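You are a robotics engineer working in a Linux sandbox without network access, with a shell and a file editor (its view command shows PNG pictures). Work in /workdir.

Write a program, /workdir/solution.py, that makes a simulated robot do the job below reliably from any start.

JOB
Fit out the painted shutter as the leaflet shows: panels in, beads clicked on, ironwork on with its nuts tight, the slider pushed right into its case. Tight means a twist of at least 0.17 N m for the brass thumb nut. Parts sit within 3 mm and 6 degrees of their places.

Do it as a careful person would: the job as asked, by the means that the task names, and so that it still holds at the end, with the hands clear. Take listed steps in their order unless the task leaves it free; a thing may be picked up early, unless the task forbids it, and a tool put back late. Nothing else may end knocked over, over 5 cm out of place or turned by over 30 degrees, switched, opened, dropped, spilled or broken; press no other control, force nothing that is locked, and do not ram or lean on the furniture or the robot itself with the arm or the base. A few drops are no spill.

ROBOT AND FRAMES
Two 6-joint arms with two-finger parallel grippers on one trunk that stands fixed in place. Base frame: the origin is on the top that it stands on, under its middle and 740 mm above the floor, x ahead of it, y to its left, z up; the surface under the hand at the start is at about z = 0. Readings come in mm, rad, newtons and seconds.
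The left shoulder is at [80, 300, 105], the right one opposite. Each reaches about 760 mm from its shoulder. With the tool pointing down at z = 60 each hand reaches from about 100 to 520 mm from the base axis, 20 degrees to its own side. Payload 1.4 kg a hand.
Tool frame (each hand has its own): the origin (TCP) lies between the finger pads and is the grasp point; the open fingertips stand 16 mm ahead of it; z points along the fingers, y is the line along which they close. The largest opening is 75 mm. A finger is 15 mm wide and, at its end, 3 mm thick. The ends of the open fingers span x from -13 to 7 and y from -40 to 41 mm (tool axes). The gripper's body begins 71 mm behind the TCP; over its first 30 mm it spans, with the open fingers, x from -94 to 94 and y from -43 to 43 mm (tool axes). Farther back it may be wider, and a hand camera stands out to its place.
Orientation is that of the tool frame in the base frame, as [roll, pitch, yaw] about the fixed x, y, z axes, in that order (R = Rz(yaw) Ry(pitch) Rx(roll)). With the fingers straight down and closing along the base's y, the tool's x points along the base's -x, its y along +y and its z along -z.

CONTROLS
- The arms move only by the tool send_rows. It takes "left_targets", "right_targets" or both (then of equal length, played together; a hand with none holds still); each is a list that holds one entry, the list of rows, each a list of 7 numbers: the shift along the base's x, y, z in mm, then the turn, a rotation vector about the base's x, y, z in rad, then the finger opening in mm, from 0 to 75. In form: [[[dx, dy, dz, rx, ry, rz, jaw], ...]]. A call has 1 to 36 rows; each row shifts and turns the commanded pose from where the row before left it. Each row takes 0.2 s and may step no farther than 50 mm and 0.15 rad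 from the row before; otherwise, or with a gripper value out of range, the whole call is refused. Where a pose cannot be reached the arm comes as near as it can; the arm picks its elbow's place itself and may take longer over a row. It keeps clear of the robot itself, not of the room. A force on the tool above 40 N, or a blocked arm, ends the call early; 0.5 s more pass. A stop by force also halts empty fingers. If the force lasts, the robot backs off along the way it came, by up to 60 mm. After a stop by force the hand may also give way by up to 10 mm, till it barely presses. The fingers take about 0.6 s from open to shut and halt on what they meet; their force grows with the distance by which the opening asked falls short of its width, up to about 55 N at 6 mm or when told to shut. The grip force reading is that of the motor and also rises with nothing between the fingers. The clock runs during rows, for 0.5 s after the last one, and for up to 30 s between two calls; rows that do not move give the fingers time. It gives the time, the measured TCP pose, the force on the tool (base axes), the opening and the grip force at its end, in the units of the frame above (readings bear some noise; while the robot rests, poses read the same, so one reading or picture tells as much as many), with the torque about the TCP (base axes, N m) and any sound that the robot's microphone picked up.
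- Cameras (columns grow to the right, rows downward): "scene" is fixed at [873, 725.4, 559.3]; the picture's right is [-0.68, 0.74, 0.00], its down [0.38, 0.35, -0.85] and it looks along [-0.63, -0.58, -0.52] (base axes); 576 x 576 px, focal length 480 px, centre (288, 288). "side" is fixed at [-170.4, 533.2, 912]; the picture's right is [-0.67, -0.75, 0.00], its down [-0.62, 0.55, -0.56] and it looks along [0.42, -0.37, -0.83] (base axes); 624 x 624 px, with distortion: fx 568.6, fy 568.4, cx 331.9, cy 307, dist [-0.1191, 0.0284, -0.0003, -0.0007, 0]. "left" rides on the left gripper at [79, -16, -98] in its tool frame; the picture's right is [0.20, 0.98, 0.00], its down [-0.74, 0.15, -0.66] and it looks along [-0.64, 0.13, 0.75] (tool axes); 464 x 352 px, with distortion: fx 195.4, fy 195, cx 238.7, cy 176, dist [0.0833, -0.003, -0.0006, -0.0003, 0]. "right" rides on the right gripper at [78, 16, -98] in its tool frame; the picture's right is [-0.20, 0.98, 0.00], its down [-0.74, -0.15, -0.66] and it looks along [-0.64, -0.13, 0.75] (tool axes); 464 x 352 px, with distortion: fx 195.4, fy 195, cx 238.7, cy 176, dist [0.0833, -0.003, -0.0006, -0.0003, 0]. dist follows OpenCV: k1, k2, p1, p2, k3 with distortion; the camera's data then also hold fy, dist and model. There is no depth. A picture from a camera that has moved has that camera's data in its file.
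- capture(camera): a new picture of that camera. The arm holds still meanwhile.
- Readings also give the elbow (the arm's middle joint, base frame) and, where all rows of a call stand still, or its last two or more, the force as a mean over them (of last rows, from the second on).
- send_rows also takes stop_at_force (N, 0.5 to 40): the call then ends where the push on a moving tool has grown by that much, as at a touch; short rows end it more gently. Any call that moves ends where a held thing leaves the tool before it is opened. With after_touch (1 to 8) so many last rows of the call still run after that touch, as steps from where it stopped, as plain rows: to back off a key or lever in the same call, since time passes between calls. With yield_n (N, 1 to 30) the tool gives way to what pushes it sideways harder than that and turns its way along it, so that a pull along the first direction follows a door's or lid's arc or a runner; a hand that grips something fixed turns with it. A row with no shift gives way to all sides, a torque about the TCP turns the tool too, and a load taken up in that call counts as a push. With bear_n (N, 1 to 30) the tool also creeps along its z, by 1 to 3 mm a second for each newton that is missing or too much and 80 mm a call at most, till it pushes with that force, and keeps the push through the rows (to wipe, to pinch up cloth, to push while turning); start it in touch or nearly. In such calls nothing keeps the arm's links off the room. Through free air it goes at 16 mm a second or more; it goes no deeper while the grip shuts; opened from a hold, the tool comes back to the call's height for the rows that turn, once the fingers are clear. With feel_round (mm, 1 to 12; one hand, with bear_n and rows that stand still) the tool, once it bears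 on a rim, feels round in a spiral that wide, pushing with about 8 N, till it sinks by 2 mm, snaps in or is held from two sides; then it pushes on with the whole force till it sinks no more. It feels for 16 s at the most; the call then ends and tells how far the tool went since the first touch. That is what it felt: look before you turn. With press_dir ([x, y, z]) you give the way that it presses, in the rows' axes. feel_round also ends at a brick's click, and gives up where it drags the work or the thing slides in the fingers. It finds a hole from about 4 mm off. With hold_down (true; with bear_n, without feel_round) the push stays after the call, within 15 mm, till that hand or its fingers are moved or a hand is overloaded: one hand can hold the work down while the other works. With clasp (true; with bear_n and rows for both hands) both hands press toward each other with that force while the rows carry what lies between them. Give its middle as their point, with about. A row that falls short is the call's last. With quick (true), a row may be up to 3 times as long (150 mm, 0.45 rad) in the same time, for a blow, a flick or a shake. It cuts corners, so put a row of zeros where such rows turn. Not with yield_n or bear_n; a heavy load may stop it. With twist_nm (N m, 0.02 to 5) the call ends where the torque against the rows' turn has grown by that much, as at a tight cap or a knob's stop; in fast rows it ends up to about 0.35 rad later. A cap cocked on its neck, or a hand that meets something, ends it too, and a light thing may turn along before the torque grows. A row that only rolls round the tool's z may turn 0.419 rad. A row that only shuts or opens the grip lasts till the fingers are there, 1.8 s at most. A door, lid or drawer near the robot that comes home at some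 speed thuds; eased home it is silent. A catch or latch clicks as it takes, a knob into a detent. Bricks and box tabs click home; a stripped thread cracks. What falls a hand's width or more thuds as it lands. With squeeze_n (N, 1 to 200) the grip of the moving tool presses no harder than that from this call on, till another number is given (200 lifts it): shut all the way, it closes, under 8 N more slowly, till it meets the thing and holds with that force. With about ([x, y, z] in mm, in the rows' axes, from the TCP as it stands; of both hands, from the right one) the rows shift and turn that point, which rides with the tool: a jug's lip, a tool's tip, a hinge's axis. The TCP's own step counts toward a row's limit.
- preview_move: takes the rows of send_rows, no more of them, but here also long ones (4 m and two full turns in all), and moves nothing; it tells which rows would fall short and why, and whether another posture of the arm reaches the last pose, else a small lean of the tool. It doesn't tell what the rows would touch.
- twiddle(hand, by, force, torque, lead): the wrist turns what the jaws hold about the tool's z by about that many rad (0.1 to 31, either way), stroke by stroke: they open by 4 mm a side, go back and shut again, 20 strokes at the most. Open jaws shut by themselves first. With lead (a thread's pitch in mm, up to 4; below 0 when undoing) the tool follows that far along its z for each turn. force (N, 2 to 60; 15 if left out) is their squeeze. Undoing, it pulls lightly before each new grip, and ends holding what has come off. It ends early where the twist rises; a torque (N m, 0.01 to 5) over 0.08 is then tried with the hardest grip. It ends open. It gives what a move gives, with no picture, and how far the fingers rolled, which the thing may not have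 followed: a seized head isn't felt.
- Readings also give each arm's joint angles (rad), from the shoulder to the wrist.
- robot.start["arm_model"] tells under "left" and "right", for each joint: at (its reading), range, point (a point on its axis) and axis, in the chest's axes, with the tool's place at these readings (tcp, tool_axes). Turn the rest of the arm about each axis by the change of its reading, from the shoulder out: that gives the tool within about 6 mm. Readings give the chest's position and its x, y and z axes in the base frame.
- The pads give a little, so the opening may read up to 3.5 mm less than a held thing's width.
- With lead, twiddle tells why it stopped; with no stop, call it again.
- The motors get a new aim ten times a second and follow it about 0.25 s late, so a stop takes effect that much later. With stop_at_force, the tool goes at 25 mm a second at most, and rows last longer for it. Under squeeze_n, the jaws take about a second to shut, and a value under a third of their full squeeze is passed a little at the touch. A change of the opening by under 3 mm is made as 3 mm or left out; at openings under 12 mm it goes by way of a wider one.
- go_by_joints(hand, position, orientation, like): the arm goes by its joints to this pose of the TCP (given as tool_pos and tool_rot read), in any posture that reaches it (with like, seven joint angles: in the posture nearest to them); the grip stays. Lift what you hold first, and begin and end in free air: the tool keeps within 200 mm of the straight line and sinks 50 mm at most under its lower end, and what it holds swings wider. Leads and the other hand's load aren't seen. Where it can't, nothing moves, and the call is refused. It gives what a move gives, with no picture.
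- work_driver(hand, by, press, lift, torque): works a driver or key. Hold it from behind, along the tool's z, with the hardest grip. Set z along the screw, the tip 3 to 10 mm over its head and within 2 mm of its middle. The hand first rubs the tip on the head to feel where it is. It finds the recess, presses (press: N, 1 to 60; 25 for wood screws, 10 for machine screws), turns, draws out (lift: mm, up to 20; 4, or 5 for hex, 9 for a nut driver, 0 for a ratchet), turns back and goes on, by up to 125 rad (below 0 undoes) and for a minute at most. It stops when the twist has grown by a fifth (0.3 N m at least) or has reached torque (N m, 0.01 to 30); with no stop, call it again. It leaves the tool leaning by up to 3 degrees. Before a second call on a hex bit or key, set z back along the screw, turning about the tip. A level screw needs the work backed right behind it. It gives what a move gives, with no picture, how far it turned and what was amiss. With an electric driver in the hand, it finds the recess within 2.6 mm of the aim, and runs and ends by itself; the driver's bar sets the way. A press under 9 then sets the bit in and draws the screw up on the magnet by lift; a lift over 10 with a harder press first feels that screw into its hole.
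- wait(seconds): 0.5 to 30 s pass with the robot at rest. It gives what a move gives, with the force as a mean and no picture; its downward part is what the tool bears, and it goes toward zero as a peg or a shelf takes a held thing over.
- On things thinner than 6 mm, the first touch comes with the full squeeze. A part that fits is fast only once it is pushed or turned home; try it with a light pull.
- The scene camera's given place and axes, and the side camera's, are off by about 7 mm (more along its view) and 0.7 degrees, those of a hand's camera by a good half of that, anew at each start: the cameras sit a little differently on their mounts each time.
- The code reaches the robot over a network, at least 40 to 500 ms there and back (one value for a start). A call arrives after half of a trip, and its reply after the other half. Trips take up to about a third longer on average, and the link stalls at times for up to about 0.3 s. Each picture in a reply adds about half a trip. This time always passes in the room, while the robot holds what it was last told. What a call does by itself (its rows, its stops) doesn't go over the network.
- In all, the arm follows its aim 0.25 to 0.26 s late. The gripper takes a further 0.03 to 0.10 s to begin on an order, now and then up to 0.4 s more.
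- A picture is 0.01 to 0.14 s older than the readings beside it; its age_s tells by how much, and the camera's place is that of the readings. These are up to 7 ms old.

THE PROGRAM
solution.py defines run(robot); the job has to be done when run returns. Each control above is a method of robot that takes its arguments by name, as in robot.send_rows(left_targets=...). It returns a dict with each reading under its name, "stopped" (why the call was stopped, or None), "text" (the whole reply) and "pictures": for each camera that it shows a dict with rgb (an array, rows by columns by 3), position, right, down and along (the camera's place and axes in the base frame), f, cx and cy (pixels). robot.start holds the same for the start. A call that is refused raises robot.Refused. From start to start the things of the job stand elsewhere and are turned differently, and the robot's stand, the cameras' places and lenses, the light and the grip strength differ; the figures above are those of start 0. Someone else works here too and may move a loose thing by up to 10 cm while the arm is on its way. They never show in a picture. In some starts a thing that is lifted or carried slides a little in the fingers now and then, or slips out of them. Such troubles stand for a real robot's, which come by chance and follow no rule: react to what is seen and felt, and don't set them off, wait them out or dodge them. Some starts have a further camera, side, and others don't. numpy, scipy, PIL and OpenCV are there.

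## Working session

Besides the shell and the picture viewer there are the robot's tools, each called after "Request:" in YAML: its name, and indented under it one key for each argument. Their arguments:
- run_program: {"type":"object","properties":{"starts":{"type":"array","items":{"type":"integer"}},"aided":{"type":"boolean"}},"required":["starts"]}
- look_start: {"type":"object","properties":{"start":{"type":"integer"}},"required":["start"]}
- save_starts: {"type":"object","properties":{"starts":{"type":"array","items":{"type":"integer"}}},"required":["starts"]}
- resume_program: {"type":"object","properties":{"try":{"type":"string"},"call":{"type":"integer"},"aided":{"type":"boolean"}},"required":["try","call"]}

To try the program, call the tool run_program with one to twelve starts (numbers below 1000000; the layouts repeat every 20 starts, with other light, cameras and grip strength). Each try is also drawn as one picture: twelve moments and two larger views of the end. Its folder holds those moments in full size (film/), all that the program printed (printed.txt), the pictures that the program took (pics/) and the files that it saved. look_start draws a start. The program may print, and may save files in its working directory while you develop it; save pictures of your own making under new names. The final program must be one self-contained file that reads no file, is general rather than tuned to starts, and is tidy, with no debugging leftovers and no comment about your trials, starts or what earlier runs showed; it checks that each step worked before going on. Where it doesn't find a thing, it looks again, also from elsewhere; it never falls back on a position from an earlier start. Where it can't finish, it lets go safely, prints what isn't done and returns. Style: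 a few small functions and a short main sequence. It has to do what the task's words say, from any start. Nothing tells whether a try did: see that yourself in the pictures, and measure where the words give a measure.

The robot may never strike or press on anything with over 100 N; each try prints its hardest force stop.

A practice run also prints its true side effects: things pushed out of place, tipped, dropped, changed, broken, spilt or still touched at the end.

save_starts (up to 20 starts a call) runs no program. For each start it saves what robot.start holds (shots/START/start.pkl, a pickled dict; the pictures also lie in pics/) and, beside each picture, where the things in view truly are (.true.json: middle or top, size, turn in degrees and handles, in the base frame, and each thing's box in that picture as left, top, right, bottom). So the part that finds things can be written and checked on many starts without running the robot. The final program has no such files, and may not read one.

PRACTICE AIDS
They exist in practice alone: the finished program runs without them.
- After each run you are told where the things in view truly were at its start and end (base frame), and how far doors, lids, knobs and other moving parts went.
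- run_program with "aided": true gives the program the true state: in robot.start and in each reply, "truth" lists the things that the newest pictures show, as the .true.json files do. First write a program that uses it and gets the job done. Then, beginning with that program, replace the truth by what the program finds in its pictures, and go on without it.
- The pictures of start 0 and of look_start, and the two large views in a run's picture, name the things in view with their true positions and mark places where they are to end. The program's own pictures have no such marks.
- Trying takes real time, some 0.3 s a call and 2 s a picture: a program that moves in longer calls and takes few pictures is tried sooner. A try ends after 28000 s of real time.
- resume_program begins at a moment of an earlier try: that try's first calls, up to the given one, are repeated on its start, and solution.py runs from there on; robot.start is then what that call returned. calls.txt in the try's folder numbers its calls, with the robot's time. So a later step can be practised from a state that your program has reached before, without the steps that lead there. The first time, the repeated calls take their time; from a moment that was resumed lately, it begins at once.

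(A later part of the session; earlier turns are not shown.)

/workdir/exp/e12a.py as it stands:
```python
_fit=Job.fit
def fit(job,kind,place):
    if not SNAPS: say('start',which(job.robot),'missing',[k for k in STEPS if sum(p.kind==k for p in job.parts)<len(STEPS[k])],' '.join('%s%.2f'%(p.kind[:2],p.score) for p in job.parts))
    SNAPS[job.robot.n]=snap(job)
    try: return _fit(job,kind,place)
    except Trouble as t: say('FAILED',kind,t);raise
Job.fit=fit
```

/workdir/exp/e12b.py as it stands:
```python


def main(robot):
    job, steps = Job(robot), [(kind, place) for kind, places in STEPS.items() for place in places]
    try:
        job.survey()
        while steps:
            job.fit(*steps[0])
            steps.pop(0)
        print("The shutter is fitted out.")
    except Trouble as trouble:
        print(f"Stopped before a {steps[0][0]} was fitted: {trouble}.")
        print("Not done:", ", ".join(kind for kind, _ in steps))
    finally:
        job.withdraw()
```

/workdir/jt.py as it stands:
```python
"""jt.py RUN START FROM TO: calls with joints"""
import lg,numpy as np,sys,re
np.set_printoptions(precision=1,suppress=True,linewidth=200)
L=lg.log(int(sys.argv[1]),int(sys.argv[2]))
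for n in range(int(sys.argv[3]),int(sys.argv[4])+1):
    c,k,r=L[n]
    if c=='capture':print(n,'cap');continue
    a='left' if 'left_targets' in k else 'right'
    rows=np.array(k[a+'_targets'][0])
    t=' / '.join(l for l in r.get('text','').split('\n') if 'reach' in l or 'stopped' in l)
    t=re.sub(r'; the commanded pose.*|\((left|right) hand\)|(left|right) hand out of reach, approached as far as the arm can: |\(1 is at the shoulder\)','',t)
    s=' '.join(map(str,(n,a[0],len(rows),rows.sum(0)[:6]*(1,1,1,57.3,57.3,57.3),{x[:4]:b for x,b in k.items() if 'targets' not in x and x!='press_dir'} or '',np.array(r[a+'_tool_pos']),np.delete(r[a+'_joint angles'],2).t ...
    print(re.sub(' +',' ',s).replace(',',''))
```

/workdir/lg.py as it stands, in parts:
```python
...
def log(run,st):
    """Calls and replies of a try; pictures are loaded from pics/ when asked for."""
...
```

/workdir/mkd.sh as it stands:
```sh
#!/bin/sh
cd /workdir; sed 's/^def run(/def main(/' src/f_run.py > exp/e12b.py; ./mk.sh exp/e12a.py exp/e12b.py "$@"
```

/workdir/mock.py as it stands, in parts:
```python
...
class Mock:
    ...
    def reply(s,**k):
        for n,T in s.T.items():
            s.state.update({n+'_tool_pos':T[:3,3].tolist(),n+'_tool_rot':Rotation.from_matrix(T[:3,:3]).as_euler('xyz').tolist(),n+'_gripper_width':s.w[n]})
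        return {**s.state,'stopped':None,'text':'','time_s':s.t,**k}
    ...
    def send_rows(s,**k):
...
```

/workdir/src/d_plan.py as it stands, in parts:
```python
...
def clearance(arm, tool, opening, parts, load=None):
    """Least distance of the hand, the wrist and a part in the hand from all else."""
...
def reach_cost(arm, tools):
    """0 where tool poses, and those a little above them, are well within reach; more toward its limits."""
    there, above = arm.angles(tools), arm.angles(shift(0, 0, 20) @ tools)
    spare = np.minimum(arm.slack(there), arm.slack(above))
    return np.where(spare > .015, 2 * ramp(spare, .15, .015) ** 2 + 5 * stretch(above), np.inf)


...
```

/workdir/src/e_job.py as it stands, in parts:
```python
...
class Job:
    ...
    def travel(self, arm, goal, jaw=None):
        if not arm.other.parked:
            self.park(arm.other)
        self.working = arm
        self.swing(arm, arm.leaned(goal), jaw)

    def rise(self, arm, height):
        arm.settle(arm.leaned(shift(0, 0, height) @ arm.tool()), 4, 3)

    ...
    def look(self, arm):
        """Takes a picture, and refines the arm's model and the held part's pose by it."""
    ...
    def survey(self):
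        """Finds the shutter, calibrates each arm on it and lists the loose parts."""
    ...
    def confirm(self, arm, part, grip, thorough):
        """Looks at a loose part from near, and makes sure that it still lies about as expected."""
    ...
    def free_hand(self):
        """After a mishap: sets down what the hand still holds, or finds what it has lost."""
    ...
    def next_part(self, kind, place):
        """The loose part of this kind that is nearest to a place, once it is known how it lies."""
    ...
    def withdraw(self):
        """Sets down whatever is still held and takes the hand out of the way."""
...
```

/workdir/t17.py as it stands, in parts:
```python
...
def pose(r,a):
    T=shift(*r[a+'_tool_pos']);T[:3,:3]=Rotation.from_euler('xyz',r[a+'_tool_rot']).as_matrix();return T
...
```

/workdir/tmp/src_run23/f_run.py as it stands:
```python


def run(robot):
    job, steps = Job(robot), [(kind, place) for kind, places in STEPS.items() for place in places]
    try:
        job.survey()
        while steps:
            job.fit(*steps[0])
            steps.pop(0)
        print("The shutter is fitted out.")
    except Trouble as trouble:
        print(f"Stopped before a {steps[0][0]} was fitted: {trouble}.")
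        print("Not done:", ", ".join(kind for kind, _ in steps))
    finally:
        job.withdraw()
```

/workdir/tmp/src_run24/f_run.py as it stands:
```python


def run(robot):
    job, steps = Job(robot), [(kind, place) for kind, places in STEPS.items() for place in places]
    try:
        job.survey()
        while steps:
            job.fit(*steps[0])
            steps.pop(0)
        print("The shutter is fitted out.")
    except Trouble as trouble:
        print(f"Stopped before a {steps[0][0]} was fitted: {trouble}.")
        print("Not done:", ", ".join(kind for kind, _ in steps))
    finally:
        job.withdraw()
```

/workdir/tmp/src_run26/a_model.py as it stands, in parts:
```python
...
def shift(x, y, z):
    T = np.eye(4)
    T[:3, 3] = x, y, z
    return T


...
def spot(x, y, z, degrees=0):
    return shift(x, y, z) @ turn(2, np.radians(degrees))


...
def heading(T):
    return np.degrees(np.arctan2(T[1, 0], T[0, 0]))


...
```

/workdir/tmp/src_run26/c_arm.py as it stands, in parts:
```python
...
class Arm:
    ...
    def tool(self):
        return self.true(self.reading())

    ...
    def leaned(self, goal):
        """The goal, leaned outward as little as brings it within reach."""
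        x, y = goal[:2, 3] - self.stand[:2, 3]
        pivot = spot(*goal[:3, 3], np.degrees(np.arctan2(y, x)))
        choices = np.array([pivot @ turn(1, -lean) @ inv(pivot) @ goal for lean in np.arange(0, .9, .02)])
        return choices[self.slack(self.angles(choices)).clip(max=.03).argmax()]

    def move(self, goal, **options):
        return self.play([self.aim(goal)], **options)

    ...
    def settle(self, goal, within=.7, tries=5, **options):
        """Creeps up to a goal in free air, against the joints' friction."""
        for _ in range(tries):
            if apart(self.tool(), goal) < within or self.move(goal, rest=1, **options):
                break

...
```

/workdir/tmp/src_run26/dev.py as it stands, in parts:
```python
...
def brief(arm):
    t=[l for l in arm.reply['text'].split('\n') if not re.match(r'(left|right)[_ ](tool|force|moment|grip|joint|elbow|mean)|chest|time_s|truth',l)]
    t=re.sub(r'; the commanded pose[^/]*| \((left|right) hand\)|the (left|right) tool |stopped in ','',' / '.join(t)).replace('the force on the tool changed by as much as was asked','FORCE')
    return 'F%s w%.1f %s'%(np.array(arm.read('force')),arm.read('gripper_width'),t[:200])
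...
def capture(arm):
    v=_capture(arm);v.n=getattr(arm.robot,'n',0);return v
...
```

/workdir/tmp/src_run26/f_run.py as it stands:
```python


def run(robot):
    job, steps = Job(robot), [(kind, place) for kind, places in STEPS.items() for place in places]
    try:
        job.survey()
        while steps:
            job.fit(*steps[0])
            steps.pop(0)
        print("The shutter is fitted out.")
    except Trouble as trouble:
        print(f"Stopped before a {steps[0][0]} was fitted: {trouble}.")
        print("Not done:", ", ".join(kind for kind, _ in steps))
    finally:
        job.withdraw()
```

Request:
resume_program:
  try: "028_start217"
  call: 71
  aided: true

```text
start 217: the program ran to its end; ended at 196 s after 11 calls; force stops 1, the hardest at 395 N; side effects: sh hinge1 on the floor; picture: runs/029_start217/film.png
truly, at the start (base frame, mm): orange shutter panel middle [221.0, 202.0, 20.0], turned -170.0 degrees; orange shutter panel middle [370.0, 241.0, 17.0], turned -113.0 degrees; black shutter hinge middle [511.0, 201.0, 17.0], turned 68.0 degrees; black shutter hinge middle [481.0, 85.0, 17.0], turned 68.0 degrees; black bow handle middle [512.0, -130.0, 31.0], turned -90.0 degrees; black tower bolt case middle [512.0, -339.0, 18.0], turned -90.0 degrees; tower bolt slider middle [512.0, -552.0, 26.0], turned -90.0 degrees; long teal bead strip middle [302.0, -540.0, 16.0], turned -90.0 degrees; long teal bead strip middle [350.0, -540.0, 16.0], turned -90.0 degrees; long teal bead strip middle [398.0, -540.0, 16.0], turned -90.0 degrees; long teal bead strip middle [446.0, -540.0, 16.0], turned -90.0 degrees; short teal bead strip middle [140.0, -69.0, 12.0], turned -81.0 degrees; short teal bead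 strip middle [207.0, 7.0, 16.0], turned -100.0 degrees; short teal bead strip middle [361.0, 55.0, 16.0], turned -90.0 degrees; short teal bead strip middle [361.0, 8.0, 16.0], turned -90.0 degrees; brass thumb nut middle [238.0, -663.0, 19.0], turned -151.0 degrees
truly, at the end (base frame, mm): orange shutter panel middle [221.0, 202.0, 20.0], turned -170.0 degrees; orange shutter panel middle [370.0, 241.0, 17.0], turned -113.0 degrees; black shutter hinge middle [511.0, 201.0, 17.0], turned 68.0 degrees; black shutter hinge middle [984.0, -89.0, -697.0], turned 106.0 degrees; black bow handle middle [512.0, -130.0, 31.0], turned -90.0 degrees; black tower bolt case middle [512.0, -339.0, 18.0], turned -90.0 degrees; tower bolt slider middle [512.0, -552.0, 26.0], turned -90.0 degrees; long teal bead strip middle [302.0, -540.0, 16.0], turned -90.0 degrees; long teal bead strip middle [350.0, -540.0, 16.0], turned -90.0 degrees; long teal bead strip middle [398.0, -540.0, 16.0], turned -90.0 degrees; long teal bead strip middle [446.0, -540.0, 16.0], turned -90.0 degrees; short teal bead strip middle [327.0, -90.0, 44.0], turned 90.0 degrees; short teal bead strip middle [207.0, 7.0, 16.0], turned -99.0 degrees; short teal bead strip middle [361.0, 55.0, 16.0], turned -90.0 degrees; short teal bead strip middle [361.0, 8.0, 16.0], turned -90.0 degrees; brass thumb nut middle [238.0, -663.0, 19.0], turned -150.0 degrees
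start 182.0 [455.2, 88.2, 28.0] [1.5, -0.5, -0.5] 26.5 None [([511.0, 201.0, 17.0], 0), ([481.0, 86.0, 17.0], 0)]
move 183.5 [505.0, 100.9, 102.5] [-1.0, -1.5, 0.2] 29.5 stopped in row 2 (right hand): the force on the tool passed its limit at 395 N (the readings are from after the stop); the commanded pose is now the measured one [([511.0, 201.0, 17.0], 0), ([805.0, -65.0, -271.0], 74)]
cap None None None None None [([511.0, 201.0, 17.0], 0), ([954.0, -118.0, -330.0], 179)]
down 185.4 [503.1, 99.1, 99.8] [0.4, 1.4, 0.2] 26.5 None [([511.0, 201.0, 17.0], 0), ([984.0, -89.0, -697.0], 82)]
down 186.7 [502.9, 98.4, 98.3] [-0.6, 0.3, -0.3] 26.5 None [([511.0, 201.0, 17.0], 0), ([984.0, -89.0, -697.0], 82)]
down 188.1 [503.3, 98.4, 97.6] [1.8, 0.8, 0.7] 26.5 None [([511.0, 201.0, 17.0], 0), ([984.0, -89.0, -697.0], 82)]
down 189.6 [502.8, 98.5, 95.7] [1.2, 1.4, -0.8] 26.5 None [([511.0, 201.0, 17.0], 0), ([984.0, -89.0, -697.0], 82)]
down 190.9 [502.9, 98.4, 94.8] [1.2, 1.4, -0.7] 26.5 None [([511.0, 201.0, 17.0], 0), ([984.0, -89.0, -697.0], 82)]
down 192.3 [502.9, 98.6, 92.9] [1.2, 0.8, 1.3] 26.5 None [([511.0, 201.0, 17.0], 0), ([984.0, -89.0, -697.0], 82)]
down 193.6 [502.5, 99.0, 91.6] [1.0, 0.5, 0.5] 26.5 None [([511.0, 201.0, 17.0], 0), ([984.0, -89.0, -697.0], 82)]
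down 194.9 [502.3, 99.1, 90.8] [1.3, 2.3, 0.4] 26.5 None [([511.0, 201.0, 17.0], 0), ([984.0, -89.0, -697.0], 82)]
cap None None None None None [([511.0, 201.0, 17.0], 0), ([984.0, -89.0, -697.0], 82)]
```

```bash
cd /workdir && d=$(ls -dt runs/* | head -1); echo $d; cut -c1-260 $d/printed.txt
```

```text
runs/029_start217
start 182.0 [455.2, 88.2, 28.0] [1.5, -0.5, -0.5] 26.5 None [([511.0, 201.0, 17.0], 0), ([481.0, 86.0, 17.0], 0)]
move 183.5 [505.0, 100.9, 102.5] [-1.0, -1.5, 0.2] 29.5 stopped in row 2 (right hand): the force on the tool passed its limit at 395 N (the readings are from after the stop); the commanded pose is now the measured one [([511.0, 201.0, 17.0], 0), ([805.0, -65.0
cap None None None None None [([511.0, 201.0, 17.0], 0), ([954.0, -118.0, -330.0], 179)]
down 185.4 [503.1, 99.1, 99.8] [0.4, 1.4, 0.2] 26.5 None [([511.0, 201.0, 17.0], 0), ([984.0, -89.0, -697.0], 82)]
down 186.7 [502.9, 98.4, 98.3] [-0.6, 0.3, -0.3] 26.5 None [([511.0, 201.0, 17.0], 0), ([984.0, -89.0, -697.0], 82)]
down 188.1 [503.3, 98.4, 97.6] [1.8, 0.8, 0.7] 26.5 None [([511.0, 201.0, 17.0], 0), ([984.0, -89.0, -697.0], 82)]
down 189.6 [502.8, 98.5, 95.7] [1.2, 1.4, -0.8] 26.5 None [([511.0, 201.0, 17.0], 0), ([984.0, -89.0, -697.0], 82)]
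down 190.9 [502.9, 98.4, 94.8] [1.2, 1.4, -0.7] 26.5 None [([511.0, 201.0, 17.0], 0), ([984.0, -89.0, -697.0], 82)]
down 192.3 [502.9, 98.6, 92.9] [1.2, 0.8, 1.3] 26.5 None [([511.0, 201.0, 17.0], 0), ([984.0, -89.0, -697.0], 82)]
down 193.6 [502.5, 99.0, 91.6] [1.0, 0.5, 0.5] 26.5 None [([511.0, 201.0, 17.0], 0), ([984.0, -89.0, -697.0], 82)]
down 194.9 [502.3, 99.1, 90.8] [1.3, 2.3, 0.4] 26.5 None [([511.0, 201.0, 17.0], 0), ([984.0, -89.0, -697.0], 82)]
cap None None None None None [([511.0, 201.0, 17.0], 0), ([984.0, -89.0, -697.0], 82)]
```

```bash
cd /workdir && cat > solution.py <<'E'
import numpy as np
def run(robot):
    def go(d,**k): return robot.send_rows(right_targets=[[[*d,0,0,0,27.0],[0,0,0,0,0,0,27.0]]],stop_at_force=20,**k)
    r=robot.wait(seconds=5);print('wait',r['right_tool_pos'],r['right_force'],r['stopped'])
    robot.capture(camera='right');o=np.array(r['right_tool_pos']);rng=np.random.default_rng(0)
    for k in range(14):
        out=[]
        for j in range(4):
            r=go([-.7,-.5,-1.5]);out.append('%.1f/%.0f'%(r['right_tool_pos'][2],r['right_force'][2]))
            if r['stopped']:break
        print(k,*out,str(r['stopped'])[-75:-35])
        if 'limit' in str(r['stopped']):break
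        r=go([0,0,6.]);r=go(list(o+(*rng.normal(0,1.5,2),0)-r['right_tool_pos']))
    robot.capture(camera='right')
E
```

```text
(no output)
```

Request:
resume_program:
  try: "028_start217"
  call: 71
  aided: true

```text
start 217: the program ran to its end; ended at 305 s after 87 calls; force stops 0; side effects: none; picture: runs/030_start217/film.png
truly, at the start (base frame, mm): orange shutter panel middle [221.0, 202.0, 20.0], turned -170.0 degrees; orange shutter panel middle [370.0, 241.0, 17.0], turned -113.0 degrees; black shutter hinge middle [511.0, 201.0, 17.0], turned 68.0 degrees; black shutter hinge middle [481.0, 85.0, 17.0], turned 68.0 degrees; black bow handle middle [512.0, -130.0, 31.0], turned -90.0 degrees; black tower bolt case middle [512.0, -339.0, 18.0], turned -90.0 degrees; tower bolt slider middle [512.0, -552.0, 26.0], turned -90.0 degrees; long teal bead strip middle [302.0, -540.0, 16.0], turned -90.0 degrees; long teal bead strip middle [350.0, -540.0, 16.0], turned -90.0 degrees; long teal bead strip middle [398.0, -540.0, 16.0], turned -90.0 degrees; long teal bead strip middle [446.0, -540.0, 16.0], turned -90.0 degrees; short teal bead strip middle [140.0, -69.0, 12.0], turned -81.0 degrees; short teal bead strip middle [207.0, 7.0, 16.0], turned -100.0 degrees; short teal bead strip middle [361.0, 55.0, 16.0], turned -90.0 degrees; short teal bead strip middle [361.0, 8.0, 16.0], turned -90.0 degrees; brass thumb nut middle [238.0, -663.0, 19.0], turned -151.0 degrees
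truly, at the end (base frame, mm): orange shutter panel middle [221.0, 202.0, 20.0], turned -170.0 degrees; orange shutter panel middle [370.0, 241.0, 17.0], turned -113.0 degrees; black shutter hinge middle [511.0, 201.0, 17.0], turned 68.0 degrees; black shutter hinge middle [543.0, 107.0, 17.0], turned 71.0 degrees; black bow handle middle [512.0, -130.0, 31.0], turned -90.0 degrees; black tower bolt case middle [512.0, -339.0, 18.0], turned -90.0 degrees; tower bolt slider middle [512.0, -552.0, 26.0], turned -90.0 degrees; long teal bead strip middle [302.0, -540.0, 16.0], turned -90.0 degrees; long teal bead strip middle [350.0, -540.0, 16.0], turned -90.0 degrees; long teal bead strip middle [398.0, -540.0, 16.0], turned -90.0 degrees; long teal bead strip middle [446.0, -540.0, 16.0], turned -90.0 degrees; short teal bead strip middle [327.0, -90.0, 44.0], turned 90.0 degrees; short teal bead strip middle [207.0, 7.0, 16.0], turned -99.0 degrees; short teal bead strip middle [361.0, 55.0, 16.0], turned -90.0 degrees; short teal bead strip middle [361.0, 8.0, 16.0], turned -90.0 degrees; brass thumb nut middle [238.0, -663.0, 19.0], turned -151.0 degrees
wait [455.2, 88.2, 28.0] [0.0, -0.2, 0.5] None
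0 29.1/-0 23.8/0 22.6/4 22.3/4 
1 28.9/0 25.2/-0 23.6/-0 23.2/1 
2 31.9/1 27.7/0 24.5/-0 23.5/1 
3 29.7/0 27.0/0 25.0/0 23.3/1 
4 31.1/0 27.2/0 24.2/-0 23.3/2 
5 27.1/0 25.1/0 23.8/-0 23.0/1 
6 31.2/0 27.5/1 24.0/-0 23.0/1 
7 30.0/1 27.2/1 24.2/0 23.3/1 
8 30.1/0 27.0/0 24.0/0 23.2/0 
9 29.7/1 27.9/0 25.3/0 23.3/-0 
10 30.6/-1 29.5/0 25.3/0 23.2/2 
11 30.0/1 27.2/0 24.3/-0 23.2/2 
12 31.6/0 26.5/0 25.7/-0 23.3/2 
13 30.9/0 28.1/1 26.1/1 23.2/1
```

```bash
cd /workdir && cat > solution.py <<'E'
import numpy as np
def run(robot):
    def go(d):
        r=robot.send_rows(right_targets=[[[*d,0,0,0,27.0],[0,0,0,0,0,0,27.0]]],stop_at_force=20)
        c=robot.capture(camera='right')
        print(d,r['right_tool_pos'],r['right_force'],[(t['centre'],t.get('tilt')) for t in c['truth'] if 'hinge' in t['name']][-1],str(r['stopped'])[50:85])
    for d in [[0,0,1.]]*2+[[0,0,-.5]]*14: go(d)
E
```

```text
(no output)
```

Request:
resume_program:
  try: "028_start217"
  call: 71
  aided: true

```text
start 217: the program ran to its end; ended at 214 s after 32 calls; force stops 1, the hardest at 131 N; side effects: none; picture: runs/031_start217/film.png
truly, at the start (base frame, mm): orange shutter panel middle [221.0, 202.0, 20.0], turned -170.0 degrees; orange shutter panel middle [370.0, 241.0, 17.0], turned -113.0 degrees; black shutter hinge middle [511.0, 201.0, 17.0], turned 68.0 degrees; black shutter hinge middle [481.0, 85.0, 17.0], turned 68.0 degrees; black bow handle middle [512.0, -130.0, 31.0], turned -90.0 degrees; black tower bolt case middle [512.0, -339.0, 18.0], turned -90.0 degrees; tower bolt slider middle [512.0, -552.0, 26.0], turned -90.0 degrees; long teal bead strip middle [302.0, -540.0, 16.0], turned -90.0 degrees; long teal bead strip middle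 [350.0, -540.0, 16.0], turned -90.0 degrees; long teal bead strip middle [398.0, -540.0, 16.0], turned -90.0 degrees; long teal bead strip middle [446.0, -540.0, 16.0], turned -90.0 degrees; short teal bead strip middle [140.0, -69.0, 12.0], turned -81.0 degrees; short teal bead strip middle [207.0, 7.0, 16.0], turned -100.0 degrees; short teal bead strip middle [361.0, 55.0, 16.0], turned -90.0 degrees; short teal bead strip middle [361.0, 8.0, 16.0], turned -90.0 degrees; brass thumb nut middle [238.0, -663.0, 19.0], turned -151.0 degrees
truly, at the end (base frame, mm): orange shutter panel middle [221.0, 202.0, 20.0], turned -170.0 degrees; orange shutter panel middle [370.0, 241.0, 17.0], turned -113.0 degrees; black shutter hinge middle [511.0, 201.0, 17.0], turned 68.0 degrees; black shutter hinge middle [555.0, 80.0, 17.0], turned 46.0 degrees; black bow handle middle [512.0, -130.0, 31.0], turned -90.0 degrees; black tower bolt case middle [512.0, -339.0, 18.0], turned -90.0 degrees; tower bolt slider middle [512.0, -552.0, 26.0], turned -90.0 degrees; long teal bead strip middle [302.0, -540.0, 16.0], turned -90.0 degrees; long teal bead strip middle [350.0, -540.0, 16.0], turned -90.0 degrees; long teal bead strip middle [398.0, -540.0, 16.0], turned -90.0 degrees; long teal bead strip middle [446.0, -540.0, 16.0], turned -90.0 degrees; short teal bead strip middle [327.0, -90.0, 44.0], turned 90.0 degrees; short teal bead strip middle [207.0, 7.0, 16.0], turned -99.0 degrees; short teal bead strip middle [361.0, 55.0, 16.0], turned -90.0 degrees; short teal bead strip middle [361.0, 8.0, 16.0], turned -90.0 degrees; brass thumb nut middle [238.0, -663.0, 19.0], turned -150.0 degrees
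[0, 0, 1.0] [455.0, 88.5, 28.2] [-0.9, -0.5, 0.6] ([481.0, 86.0, 17.0], 0) 
[0, 0, 1.0] [455.0, 88.7, 28.5] [-0.4, -1.1, -0.5] ([481.0, 86.0, 17.0], 0) 
[0, 0, -0.5] [455.6, 88.7, 28.6] [-2.1, -1.2, -0.2] ([481.0, 86.0, 17.0], 0) 
[0, 0, -0.5] [455.6, 88.7, 28.6] [-1.1, -1.7, 0.1] ([481.0, 86.0, 17.0], 0) 
[0, 0, -0.5] [455.3, 88.9, 27.9] [-1.6, -0.5, -0.4] ([481.0, 86.0, 17.0], 0) 
[0, 0, -0.5] [455.3, 88.9, 27.9] [-1.4, -1.7, 0.0] ([481.0, 86.0, 17.0], 0) 
[0, 0, -0.5] [454.9, 88.5, 26.5] [0.3, 0.3, 0.8] ([481.0, 86.0, 17.0], 0) 
[0, 0, -0.5] [454.9, 88.5, 26.5] [1.4, 0.3, 0.3] ([481.0, 86.0, 17.0], 0) 
[0, 0, -0.5] [458.2, 88.8, 28.2] [1.9, 0.8, 0.3] ([555.0, 80.0, 17.0], 0) ol passed its limit at 131 N (the r
[0, 0, -0.5] [457.3, 88.2, 27.1] [1.0, 0.7, -0.1] ([555.0, 80.0, 17.0], 0) 
[0, 0, -0.5] [456.5, 87.7, 25.6] [0.4, 1.2, 0.1] ([555.0, 80.0, 17.0], 0) 
[0, 0, -0.5] [456.8, 87.5, 25.6] [0.5, 0.8, 0.6] ([555.0, 80.0, 17.0], 0) 
[0, 0, -0.5] [456.7, 87.5, 25.6] [1.6, -0.3, 0.6] ([555.0, 80.0, 17.0], 0) 
[0, 0, -0.5] [455.9, 87.2, 24.1] [0.6, 0.5, 0.7] ([555.0, 80.0, 17.0], 0) 
[0, 0, -0.5] [456.1, 87.0, 24.0] [0.1, -0.1, 0.2] ([555.0, 80.0, 17.0], 0) 
[0, 0, -0.5] [456.1, 87.0, 24.0] [0.1, 0.6, 1.0] ([555.0, 80.0, 17.0], 0)
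```

```bash
cd /workdir && cat runs/02[0-6]*/say.txt runs/01[5-9]*/say.txt 2>/dev/null | grep "^hinge" | awk '{print $5}' | sort -n | uniq -c | tr '\n' ';'; cat > exp/e17.py <<'E'
full=main
def main(R):
    global WALL
    WALL=1100;job=Job(R);job.survey();rng=np.random.default_rng(int(abs(R.start['pictures']['scene']['position'][0])*10))
    def truth(): return np.array([t['centre'] for t in R.truth if 'hinge' in t['name']])
    for k in range(40):
      try:
        part=job.next_part('hinge',spot(160,rng.choice((200,500)),0))
        if part is None:break
        others=job.others(part)
        ways=[(a,g) for a in job.arms for g in GRIPS['hinge'] if g.width==15 and reach_cost(a,part.pose@g.pose)<1 and clearance(a,shift(0,0,6)@part.pose@g.pose,27,others)>6]
        if not ways:continue
        arm,grip=ways[rng.integers(len(ways))]
        job.travel(arm, shift(0, 0, 45) @ part.pose @ grip.pose @ shift(0, 0, -10), 75);job.confirm(arm,part,grip,False)
        arm.move(arm.leaned(shift(0, 0, 12) @ part.pose @ grip.pose @ shift(0, 0, -10)), jaw=grip.opening, rest=1,stop_at_force=20)
        job.confirm(arm, part, grip, False);t0=truth();goal=part.pose@grip.pose
        arm.settle(shift(0,0,17)@goal,1.2,3);arm.settle(shift(0,0,3)@goal,1.2,3,stop_at_force=20)
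        for z in(0,-2,-4,-6):
            if arm.reply['stopped']:break
            arm.move(shift(0,0,z)@goal,stop_at_force=20)
        b=brief(arm);z=(arm.tool()-goal)[2,3];job.rise(arm,30);job.look(arm);t1=truth()
        d=max(norm(t1-t,axis=1).min() for t in t0) if len(t1) else 999
        say('TOUCH',arm.name,'tilt',grip.tilt,'turn %.0f'%heading(grip.pose),'z %.1f'%z,'moved %.0f'%d,b[:90])
        if d>4:part.sure=False
      except Trouble as t: say('T',t);part.sure=False;job.free_hand()
    job.withdraw()
E
./mkd.sh exp/e17.py; python -c "import solution"
```

```text
      1 -20;      1 -15;      3 -10;     11 -5;     20 0;     12 5;      7 10;      5 15;     10 20;      4 25;      4 30;      5 35;      5 40;
```

Request:
run_program:
  starts: [217,205,210,204]
  aided: true

```text
start 217: the program ran to its end; ended at 967 s after 467 calls; force stops 1, the hardest at 326 N; side effects: none; picture: runs/032_start217/film.png
truly, at the start (base frame, mm): orange shutter panel middle [221.0, 202.0, 20.0], turned -170.0 degrees; orange shutter panel middle [370.0, 241.0, 17.0], turned -113.0 degrees; black shutter hinge middle [511.0, 201.0, 17.0], turned 68.0 degrees; black shutter hinge middle [481.0, 85.0, 17.0], turned 68.0 degrees; black bow handle middle [512.0, -130.0, 31.0], turned -90.0 degrees; black tower bolt case middle [512.0, -339.0, 18.0], turned -90.0 degrees; tower bolt slider middle [512.0, -552.0, 26.0], turned -90.0 degrees; long teal bead strip middle [302.0, -540.0, 16.0], turned -90.0 degrees; long teal bead strip middle [350.0, -540.0, 16.0], turned -90.0 degrees; long teal bead strip middle [398.0, -540.0, 16.0], turned -90.0 degrees; long teal bead strip middle [446.0, -540.0, 16.0], turned -90.0 degrees; short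 teal bead strip middle [140.0, -69.0, 12.0], turned -81.0 degrees; short teal bead strip middle [207.0, 7.0, 16.0], turned -100.0 degrees; short teal bead strip middle [361.0, 55.0, 16.0], turned -90.0 degrees; short teal bead strip middle [361.0, 8.0, 16.0], turned -90.0 degrees; brass thumb nut middle [238.0, -663.0, 19.0], turned -151.0 degrees
truly, at the end (base frame, mm): orange shutter panel middle [220.0, 202.0, 20.0], turned -170.0 degrees; orange shutter panel middle [369.0, 242.0, 17.0], turned -113.0 degrees; black shutter hinge middle [509.0, 201.0, 17.0], turned 68.0 degrees; black shutter hinge middle [853.0, 647.0, -332.0], turned 7.0 degrees; black bow handle middle [511.0, -129.0, 31.0], turned -90.0 degrees; black tower bolt case middle [511.0, -339.0, 18.0], turned -90.0 degrees; tower bolt slider middle [512.0, -552.0, 26.0], turned -90.0 degrees; long teal bead strip middle [303.0, -541.0, 16.0], turned -90.0 degrees; long teal bead strip middle [351.0, -540.0, 16.0], turned -90.0 degrees; long teal bead strip middle [398.0, -540.0, 16.0], turned -90.0 degrees; long teal bead strip middle [446.0, -540.0, 16.0], turned -90.0 degrees; short teal bead strip middle [140.0, -68.0, 12.0], turned -80.0 degrees; short teal bead strip middle [206.0, 7.0, 16.0], turned -99.0 degrees; short teal bead strip middle [360.0, 55.0, 16.0], turned -90.0 degrees; short teal bead strip middle [360.0, 8.0, 16.0], turned -90.0 degrees; brass thumb nut middle [202.0, -698.0, 10.0], turned -144.0 degrees
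OVERTIME

start 205: the program ran to its end; ended at 931 s after 573 calls; force stops 0; side effects: none; picture: runs/032_start205/film.png
truly, at the start (base frame, mm): orange shutter panel middle [222.0, 189.0, 20.0], turned 86.0 degrees; orange shutter panel middle [354.0, 164.0, 20.0], turned -6.0 degrees; black shutter hinge middle [494.0, 147.0, 17.0], turned 81.0 degrees; black shutter hinge middle [482.0, 52.0, 17.0], turned -90.0 degrees; black bow handle middle [512.0, -130.0, 31.0], turned -90.0 degrees; black tower bolt case middle [512.0, -339.0, 18.0], turned -90.0 degrees; tower bolt slider middle [512.0, -552.0, 26.0], turned -90.0 degrees; long teal bead strip middle [302.0, -540.0, 16.0], turned -90.0 degrees; long teal bead strip middle [350.0, -540.0, 16.0], turned -90.0 degrees; long teal bead strip middle [398.0, -540.0, 16.0], turned -90.0 degrees; long teal bead strip middle [446.0, -540.0, 16.0], turned -90.0 degrees; short teal bead strip middle [239.0, 55.0, 16.0], turned -90.0 degrees; short teal bead strip middle [167.0, -50.0, 13.0], turned 13.0 degrees; short teal bead strip middle [361.0, 55.0, 16.0], turned -90.0 degrees; short teal bead strip middle [261.0, 87.0, 16.0], turned -91.0 degrees; brass thumb nut middle [248.0, -612.0, 19.0], turned -41.0 degrees
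truly, at the end (base frame, mm): orange shutter panel middle [222.0, 189.0, 20.0], turned 86.0 degrees; orange shutter panel middle [354.0, 164.0, 20.0], turned -6.0 degrees; black shutter hinge middle [494.0, 147.0, 17.0], turned 81.0 degrees; black shutter hinge middle [482.0, 52.0, 17.0], turned -90.0 degrees; black bow handle middle [512.0, -130.0, 31.0], turned -90.0 degrees; black tower bolt case middle [512.0, -339.0, 18.0], turned -90.0 degrees; tower bolt slider middle [512.0, -553.0, 26.0], turned -90.0 degrees; long teal bead strip middle [302.0, -540.0, 16.0], turned -90.0 degrees; long teal bead strip middle [350.0, -540.0, 16.0], turned -90.0 degrees; long teal bead strip middle [398.0, -540.0, 16.0], turned -90.0 degrees; long teal bead strip middle [446.0, -540.0, 16.0], turned -90.0 degrees; short teal bead strip middle [239.0, 55.0, 16.0], turned -90.0 degrees; short teal bead strip middle [167.0, -51.0, 13.0], turned 12.0 degrees; short teal bead strip middle [361.0, 55.0, 16.0], turned -90.0 degrees; short teal bead strip middle [261.0, 87.0, 16.0], turned -91.0 degrees; brass thumb nut middle [248.0, -612.0, 19.0], turned -41.0 degrees
OVERTIME

start 210: the program ran to its end; ended at 864 s after 629 calls; force stops 0; side effects: none; picture: runs/032_start210/film.png
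truly, at the start (base frame, mm): orange shutter panel middle [211.0, 363.0, 20.0], turned 123.0 degrees; orange shutter panel middle [363.0, 426.0, 19.0], turned 66.0 degrees; black shutter hinge middle [479.0, 346.0, 17.0], turned 84.0 degrees; black shutter hinge middle [482.0, 252.0, 17.0], turned -90.0 degrees; black bow handle middle [512.0, 89.0, 31.0], turned -89.0 degrees; black tower bolt case middle [512.0, -139.0, 18.0], turned -90.0 degrees; tower bolt slider middle [512.0, -352.0, 26.0], turned -90.0 degrees; long teal bead strip middle [302.0, -340.0, 16.0], turned -90.0 degrees; long teal bead strip middle [350.0, -340.0, 16.0], turned -90.0 degrees; long teal bead strip middle [398.0, -340.0, 16.0], turned -90.0 degrees; long teal bead strip middle [446.0, -340.0, 16.0], turned -90.0 degrees; short teal bead strip middle [200.0, 236.0, 16.0], turned 65.0 degrees; short teal bead strip middle [124.0, 111.0, 7.0], turned -157.0 degrees; short teal bead strip middle [361.0, 255.0, 16.0], turned -90.0 degrees; short teal bead strip middle [361.0, 208.0, 16.0], turned -90.0 degrees; brass thumb nut middle [216.0, -440.0, 19.0], turned 58.0 degrees
truly, at the end (base frame, mm): orange shutter panel middle [211.0, 363.0, 20.0], turned 123.0 degrees; orange shutter panel middle [363.0, 427.0, 19.0], turned 66.0 degrees; black shutter hinge middle [479.0, 346.0, 17.0], turned 84.0 degrees; black shutter hinge middle [482.0, 252.0, 17.0], turned -90.0 degrees; black bow handle middle [512.0, 89.0, 31.0], turned -89.0 degrees; black tower bolt case middle [512.0, -139.0, 18.0], turned -90.0 degrees; tower bolt slider middle [512.0, -353.0, 26.0], turned -90.0 degrees; long teal bead strip middle [302.0, -340.0, 16.0], turned -90.0 degrees; long teal bead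 strip middle [350.0, -340.0, 16.0], turned -90.0 degrees; long teal bead strip middle [398.0, -340.0, 16.0], turned -90.0 degrees; long teal bead strip middle [446.0, -340.0, 16.0], turned -90.0 degrees; short teal bead strip middle [200.0, 236.0, 16.0], turned 65.0 degrees; short teal bead strip middle [124.0, 111.0, 7.0], turned -157.0 degrees; short teal bead strip middle [361.0, 255.0, 16.0], turned -90.0 degrees; short teal bead strip middle [361.0, 208.0, 16.0], turned -90.0 degrees; brass thumb nut middle [216.0, -440.0, 19.0], turned 58.0 degrees

start 204: the program ran to its end; ended at 913 s after 656 calls; force stops 0; side effects: none; picture: runs/032_start204/film.png
truly, at the start (base frame, mm): orange shutter panel middle [232.0, 390.0, 20.0], turned 81.0 degrees; orange shutter panel middle [361.0, 347.0, 20.0], turned -90.0 degrees; black shutter hinge middle [482.0, 360.0, 17.0], turned -90.0 degrees; black shutter hinge middle [482.0, 252.0, 17.0], turned -90.0 degrees; black bow handle middle [512.0, 70.0, 31.0], turned -90.0 degrees; black tower bolt case middle [512.0, -139.0, 18.0], turned -90.0 degrees; tower bolt slider middle [512.0, -352.0, 26.0], turned -90.0 degrees; long teal bead strip middle [302.0, -340.0, 16.0], turned -90.0 degrees; long teal bead strip middle [350.0, -340.0, 16.0], turned -90.0 degrees; long teal bead strip middle [398.0, -340.0, 16.0], turned -90.0 degrees; long teal bead strip middle [446.0, -340.0, 16.0], turned -90.0 degrees; short teal bead strip middle [239.0, 255.0, 16.0], turned -90.0 degrees; short teal bead strip middle [239.0, 208.0, 16.0], turned -90.0 degrees; short teal bead strip middle [361.0, 255.0, 16.0], turned -90.0 degrees; short teal bead strip middle [361.0, 208.0, 16.0],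 turned -90.0 degrees; brass thumb nut middle [240.0, -398.0, 19.0], turned -56.0 degrees
truly, at the end (base frame, mm): orange shutter panel middle [232.0, 390.0, 20.0], turned 81.0 degrees; orange shutter panel middle [361.0, 347.0, 20.0], turned -90.0 degrees; black shutter hinge middle [482.0, 360.0, 17.0], turned -90.0 degrees; black shutter hinge middle [482.0, 252.0, 17.0], turned -90.0 degrees; black bow handle middle [512.0, 70.0, 31.0], turned -90.0 degrees; black tower bolt case middle [512.0, -139.0, 18.0], turned -90.0 degrees; tower bolt slider middle [512.0, -353.0, 26.0], turned -90.0 degrees; long teal bead strip middle [302.0, -340.0, 16.0], turned -90.0 degrees; long teal bead strip middle [350.0, -340.0, 16.0], turned -90.0 degrees; long teal bead strip middle [398.0, -340.0, 16.0], turned -90.0 degrees; long teal bead strip middle [446.0, -340.0, 16.0], turned -90.0 degrees; short teal bead strip middle [239.0, 255.0, 16.0], turned -90.0 degrees; short teal bead strip middle [239.0, 208.0, 16.0], turned -90.0 degrees; short teal bead strip middle [361.0, 255.0, 16.0], turned -90.0 degrees; short teal bead strip middle [361.0, 208.0, 16.0], turned -90.0 degrees; brass thumb nut middle [240.0, -398.0, 19.0], turned -56.0 degrees
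```

```bash
cd /workdir && grep -h "TOUCH\|^T " runs/032_start217/say.txt | cut -c1-130 | head -30; python - <<'E'
import glob,collections,numpy as np
D=collections.defaultdict(list)
for f in sorted(glob.glob('/workdir/runs/032_*/say.txt')):
    for l in open(f):
        if l.startswith('TOUCH'):
            w=l.split();D[int(w[3])].append('%s%s%s%s'%(w[1][0],f[-10:-8],':%.1f'%float(w[7]),'!' if float(w[9])>3 else ''))
for t in sorted(D):print(t,len(D[t]),' '.join(D[t][:14]))
E
```

```text
TOUCH left tilt 0 turn -0 z 16.5 moved 119 F[ 1.6 -0.9  0.9] w27.0 stops so far: 1, the hardest at 326 N / row 1: the force on the
TOUCH left tilt 35 turn -0 z -2.1 moved 0 F[-0.8  2.5 11.9] w26.8 stops so far: 1, the hardest at 326 N
TOUCH left tilt 15 turn 180 z -3.3 moved 0 F[ 0.4  0.1 13.6] w26.8 stops so far: 1, the hardest at 326 N
TOUCH left tilt 25 turn 180 z -3.1 moved 0 F[-2.1 -1.1 14.8] w26.5 stops so far: 1, the hardest at 326 N
TOUCH left tilt -15 turn 180 z -2.6 moved 0 F[-1.7  2.5  6.6] w26.5 stops so far: 1, the hardest at 326 N
TOUCH left tilt 35 turn 180 z -2.8 moved 0 F[-4.2 -2.9 13.8] w26.5 stops so far: 1, the hardest at 326 N
TOUCH left tilt -15 turn -0 z -2.7 moved 0 F[-4.4 -4.1 15. ] w26.8 stops so far: 1, the hardest at 326 N
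TOUCH left tilt 5 turn -0 z -3.1 moved 0 F[-2.8  0.3 10. ] w27.0 stops so far: 1, the hardest at 326 N
TOUCH left tilt -15 turn 180 z -3.2 moved 0 F[-0.8  0.8  6.1] w27.5 stops so far: 1, the hardest at 326 N
TOUCH left tilt -5 turn -0 z -2.8 moved 0 F[-3.2  0.1 10.5] w26.8 stops so far: 1, the hardest at 326 N
TOUCH left tilt 40 turn 180 z -2.2 moved 0 F[-4.4 -3.7 17.8] w27.2 stops so far: 1, the hardest at 326 N
TOUCH left tilt 0 turn -0 z -3.1 moved 0 F[-1.1 -1.  11. ] w26.8 stops so far: 1, the hardest at 326 N
TOUCH left tilt -15 turn -0 z -2.3 moved 0 F[-4.5 -1.5 12.8] w26.8 stops so far: 1, the hardest at 326 N
TOUCH left tilt 15 turn 180 z -2.9 moved 0 F[-1.3  0.8 13.9] w26.5 stops so far: 1, the hardest at 326 N
TOUCH left tilt 15 turn 180 z -3.2 moved 0 F[ 0.2 -0.5 13.8] w27.0 stops so far: 1, the hardest at 326 N
TOUCH left tilt 10 turn -0 z -3.3 moved 0 F[-2.6 -0.3 12.2] w26.5 stops so far: 1, the hardest at 326 N
TOUCH left tilt 0 turn 180 z -3.2 moved 0 F[1.1 2.4 6.4] w26.8 stops so far: 1, the hardest at 326 N
TOUCH left tilt -15 turn -0 z -2.4 moved 0 F[-4.1 -2.5 12.3] w26.5 stops so far: 1, the hardest at 326 N
TOUCH left tilt -20 turn 180 z -2.7 moved 0 F[ 2.3  5.1 13. ] w26.5 stops so far: 1, the hardest at 326 N
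TOUCH left tilt 30 turn -0 z -2.5 moved 0 F[ 0.4  2.4 15.3] w27.5 stops so far: 1, the hardest at 326 N
TOUCH left tilt 5 turn 180 z -3.4 moved 0 F[-0.3  1.3  9.3] w26.5 stops so far: 1, the hardest at 326 N
TOUCH left tilt 35 turn -0 z -2.4 moved 0 F[-0.6  3.5 12.5] w26.8 stops so far: 1, the hardest at 326 N
TOUCH left tilt -15 turn -0 z -2.4 moved 0 F[-3.3 -2.2 12.3] w26.8 stops so far: 1, the hardest at 326 N
TOUCH left tilt 35 turn 180 z -2.5 moved 0 F[-3.3 -2.6 12.4] w27.0 stops so far: 1, the hardest at 326 N
TOUCH left tilt 0 turn 180 z -3.3 moved 0 F[-0.5  2.   8.8] w26.5 stops so far: 1, the hardest at 326 N
TOUCH left tilt 25 turn -0 z -2.9 moved 0 F[ 0.8  1.6 15.2] w26.8 stops so far: 1, the hardest at 326 N
TOUCH left tilt 25 turn -0 z -2.7 moved 0 F[ 0.8  1.1 14.8] w26.8 stops so far: 1, the hardest at 326 N
TOUCH left tilt 0 turn -0 z -3.4 moved 0 F[-1.  -1.8 12.9] w27.0 stops so far: 1, the hardest at 326 N
TOUCH left tilt 0 turn 180 z -2.9 moved 0 F[-1.3  2.9 10.2] w27.0 stops so far: 1, the hardest at 326 N
-20 14 l04:-2.0 l05:-1.9 l05:-2.2 l05:-2.5 l05:-2.4 l05:-2.4 l05:-2.0 l05:-2.3 l05:-2.4 l05:-2.1 l05:-2.0 l05:-2.1 l10:-1.1 l17:-2.7
-15 10 l04:-2.2 l10:-1.1 l10:-2.0 l10:-1.9 l17:-2.6 l17:-2.7 l17:-3.2 l17:-2.3 l17:-2.4 l17:-2.4
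-10 9 l04:-2.8 l04:-2.9 l04:-2.2 l04:-2.5 l05:-2.7 l05:-2.6 l05:-2.8 l10:-2.1 l10:-1.7
-5 8 l04:-3.2 l04:-2.7 l05:-3.2 l05:-3.1 l10:-1.9 l10:-1.7 l10:-2.2 l17:-2.8
0 13 l04:-3.5 l04:-3.1 l05:-3.4 l05:-3.7 l10:-2.5 l10:-2.7 l10:-2.4 l17:16.5! l17:-3.1 l17:-3.2 l17:-3.3 l17:-3.4 l17:-2.9
5 17 l04:-3.3 l04:-3.1 l04:-3.1 l04:-3.0 l04:-3.2 l04:-3.4 l05:-2.8 l10:-2.7 l10:-2.7 l10:-2.7 l10:-2.5 l10:-2.3 l10:-2.3 l10:-2.5
10 10 l04:-3.1 l04:-2.8 l04:-3.0 l04:-3.5 l04:-3.3 l05:-3.0 l05:-2.8 l10:-2.4 l10:-1.9 l17:-3.3
15 10 l04:-2.7 l04:-2.8 l04:-3.1 l04:-2.9 l10:-2.5 l10:-2.2 l10:-1.7 l17:-3.3 l17:-2.9 l17:-3.2
20 9 l04:-2.3 l04:-2.4 l04:-2.9 l04:-2.5 l04:-2.4 l05:-2.7 l05:-2.5 l10:-2.2 l10:-1.7
25 10 l04:-2.4 l04:-3.1 l05:-2.3 l10:-1.8 l10:-1.8 l10:-1.5 l10:-1.5 l17:-3.1 l17:-2.9 l17:-2.7
30 7 l04:-2.6 l05:-2.2 l05:-1.9 l10:-1.6 l10:-1.6 l10:-1.5 l17:-2.5
35 13 l04:-2.5 l04:-2.2 l04:-2.1 l04:-2.1 l05:-2.2 l05:-2.3 l10:-1.7 l10:-1.5 l10:-1.8 l17:-2.1 l17:-2.8 l17:-2.4 l17:-2.5
40 15 l04:-2.2 l04:-2.0 l04:-2.3 l05:-2.9 l05:-2.7 l05:-2.7 l05:-2.4 l05:-2.2 l05:-2.6 l05:-2.3 l05:-1.9 l10:-1.9 l10:-1.8 l10:-1.4
```

```bash
cd /workdir && head -8 runs/032_start217/say.txt | cut -c1-160 | tail -5; python jt.py 32 217 33 46 | cut -c1-60,105-250; python - <<'E'
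import lg
L=lg.log(32,217)
for n in range(35,47):print(n,L[n][2].get('time_s'),[(t['centre'],t.get('tilt')) for t in L[n][2].get('truth') or [] if 'hinge' in t['name']][-1:])
E
```

```text
  mistrust 0.49 0.42 0.39 [-0.1  0.2 -0.2]
  confirm 38 0.77 (0.0 0.0 0.1 -0.1 0.0 0.2) 0.00
  mistrust 0.46 0.42 0.39 [ 0.2  0.5 -0.1]
TOUCH left tilt 0 turn -0 z 16.5 moved 119 F[ 1.6 -0.9  0.9] w27.0 stops so far: 1, the hardest at 326 N / row 1: the force on the to
  confirm 48 0.57 (-0.6 1.6 0.5 -0.1 0.2 0.2) 0.00
33 cap
34 r 7 [ 68.1 211.7 -25. 5.2 5.4 36.8] [ 240.6 -416.1 148.4] 1.2 -0.7 0.2] 75.0 
35 l 26 [ 222.9 -349. -62.4 8.5 6.1 -145.8] [453.6 78.9 93.3-2.5 2.3 -0.9] 75.0 
36 cap
37 l 2 [ -1.1 1.4 -33.5 0.4 0.3 -0.7] {'stop': 20} [451.4 8035] F [ 0.6 -2. 0.9] 27.0 
38 cap
39 l 2 [ 0.9 -0.6 -4.3 -0.4 -0.7 0.4] [453. 79.2 55. ] [0.60.4 0.8] 27.0 
40 l 2 [-0.7 0.9 0. -0.1 0.2 0.5] [453. 79.9 55.7] [0.604 0..4] 27.0 
41 l 2 [ -0.5 -0.2 -14.7 0. 0.4 -0. ] {'stop': 20} [451.5 8028] F [-1.6 0. 1.1] 27.0 
42 l 2 [ 1. -1.2 -0. 0.1 0.1 -0.1] {'stop': 20} [453.3 79. 4F [-1.6 0.7 -1. ] 27.0 
43 l 1 [-0.8 0.6 -3.2 0.1 -0.2 -0. ] {'stop': 20} [452.3 80.8] F [ 0.7 0.1 -0.4] 27.0 
44 l 1 [ 0.3 -1.1 -2.2 -0. -0.4 -0.1] {'stop': 20} [461.3 846] F [ 1.6 -0.9 0.9] 27.0 stopped in row 1 : the force on the tool passed its limit at 326 N (the readings are from after the stop)
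45 l 3 [-0.4 1. 30.1 0. -0. 0. ] [460.9 84.4 85.6] [0.609 0.8] 27.0 
46 cap
35 114.9 [([481.0, 85.0, 17.0], 0)]
36 None [([481.0, 85.0, 17.0], 0)]
37 118.0 [([481.0, 85.0, 17.0], 0)]
38 None [([481.0, 85.0, 17.0], 0)]
39 122.4 [([481.0, 85.0, 17.0], 0)]
40 123.7 [([481.0, 85.0, 17.0], 0)]
41 125.6 [([481.0, 85.0, 17.0], 0)]
42 127.0 [([481.0, 85.0, 17.0], 0)]
43 128.2 [([481.0, 85.0, 17.0], 0)]
44 129.4 [([757.0, 230.0, 36.0], 127)]
45 131.0 [([853.0, 647.0, -332.0], 0)]
46 None [([853.0, 647.0, -332.0], 0)]
```

```bash
cd /workdir && cat > solution.py <<'E'
import numpy as np
def run(robot):
    def go(d,w):
        r=robot.send_rows(right_targets=[[[*d,0,0,0,w],[0,0,0,0,0,0,w]]])
        c=robot.capture(camera='right')
        print(d,w,r['right_tool_pos'],r['right_force'],r['right_gripper_width'],[(t['centre'],t.get('tilt')) for t in c['truth'] if 'hinge' in t['name']][-1],str(r['stopped'])[50:85])
    go([0,0,0],0);go([0,0,0],27);go([0,0,-2],27);go([0,0,-2],27);go([0,0,-2],27);go([0,0,2],27);go([0,0,0],0);go([0,0,30],0);go([-30,0,30],0)
E
```

```text
(no output)
```

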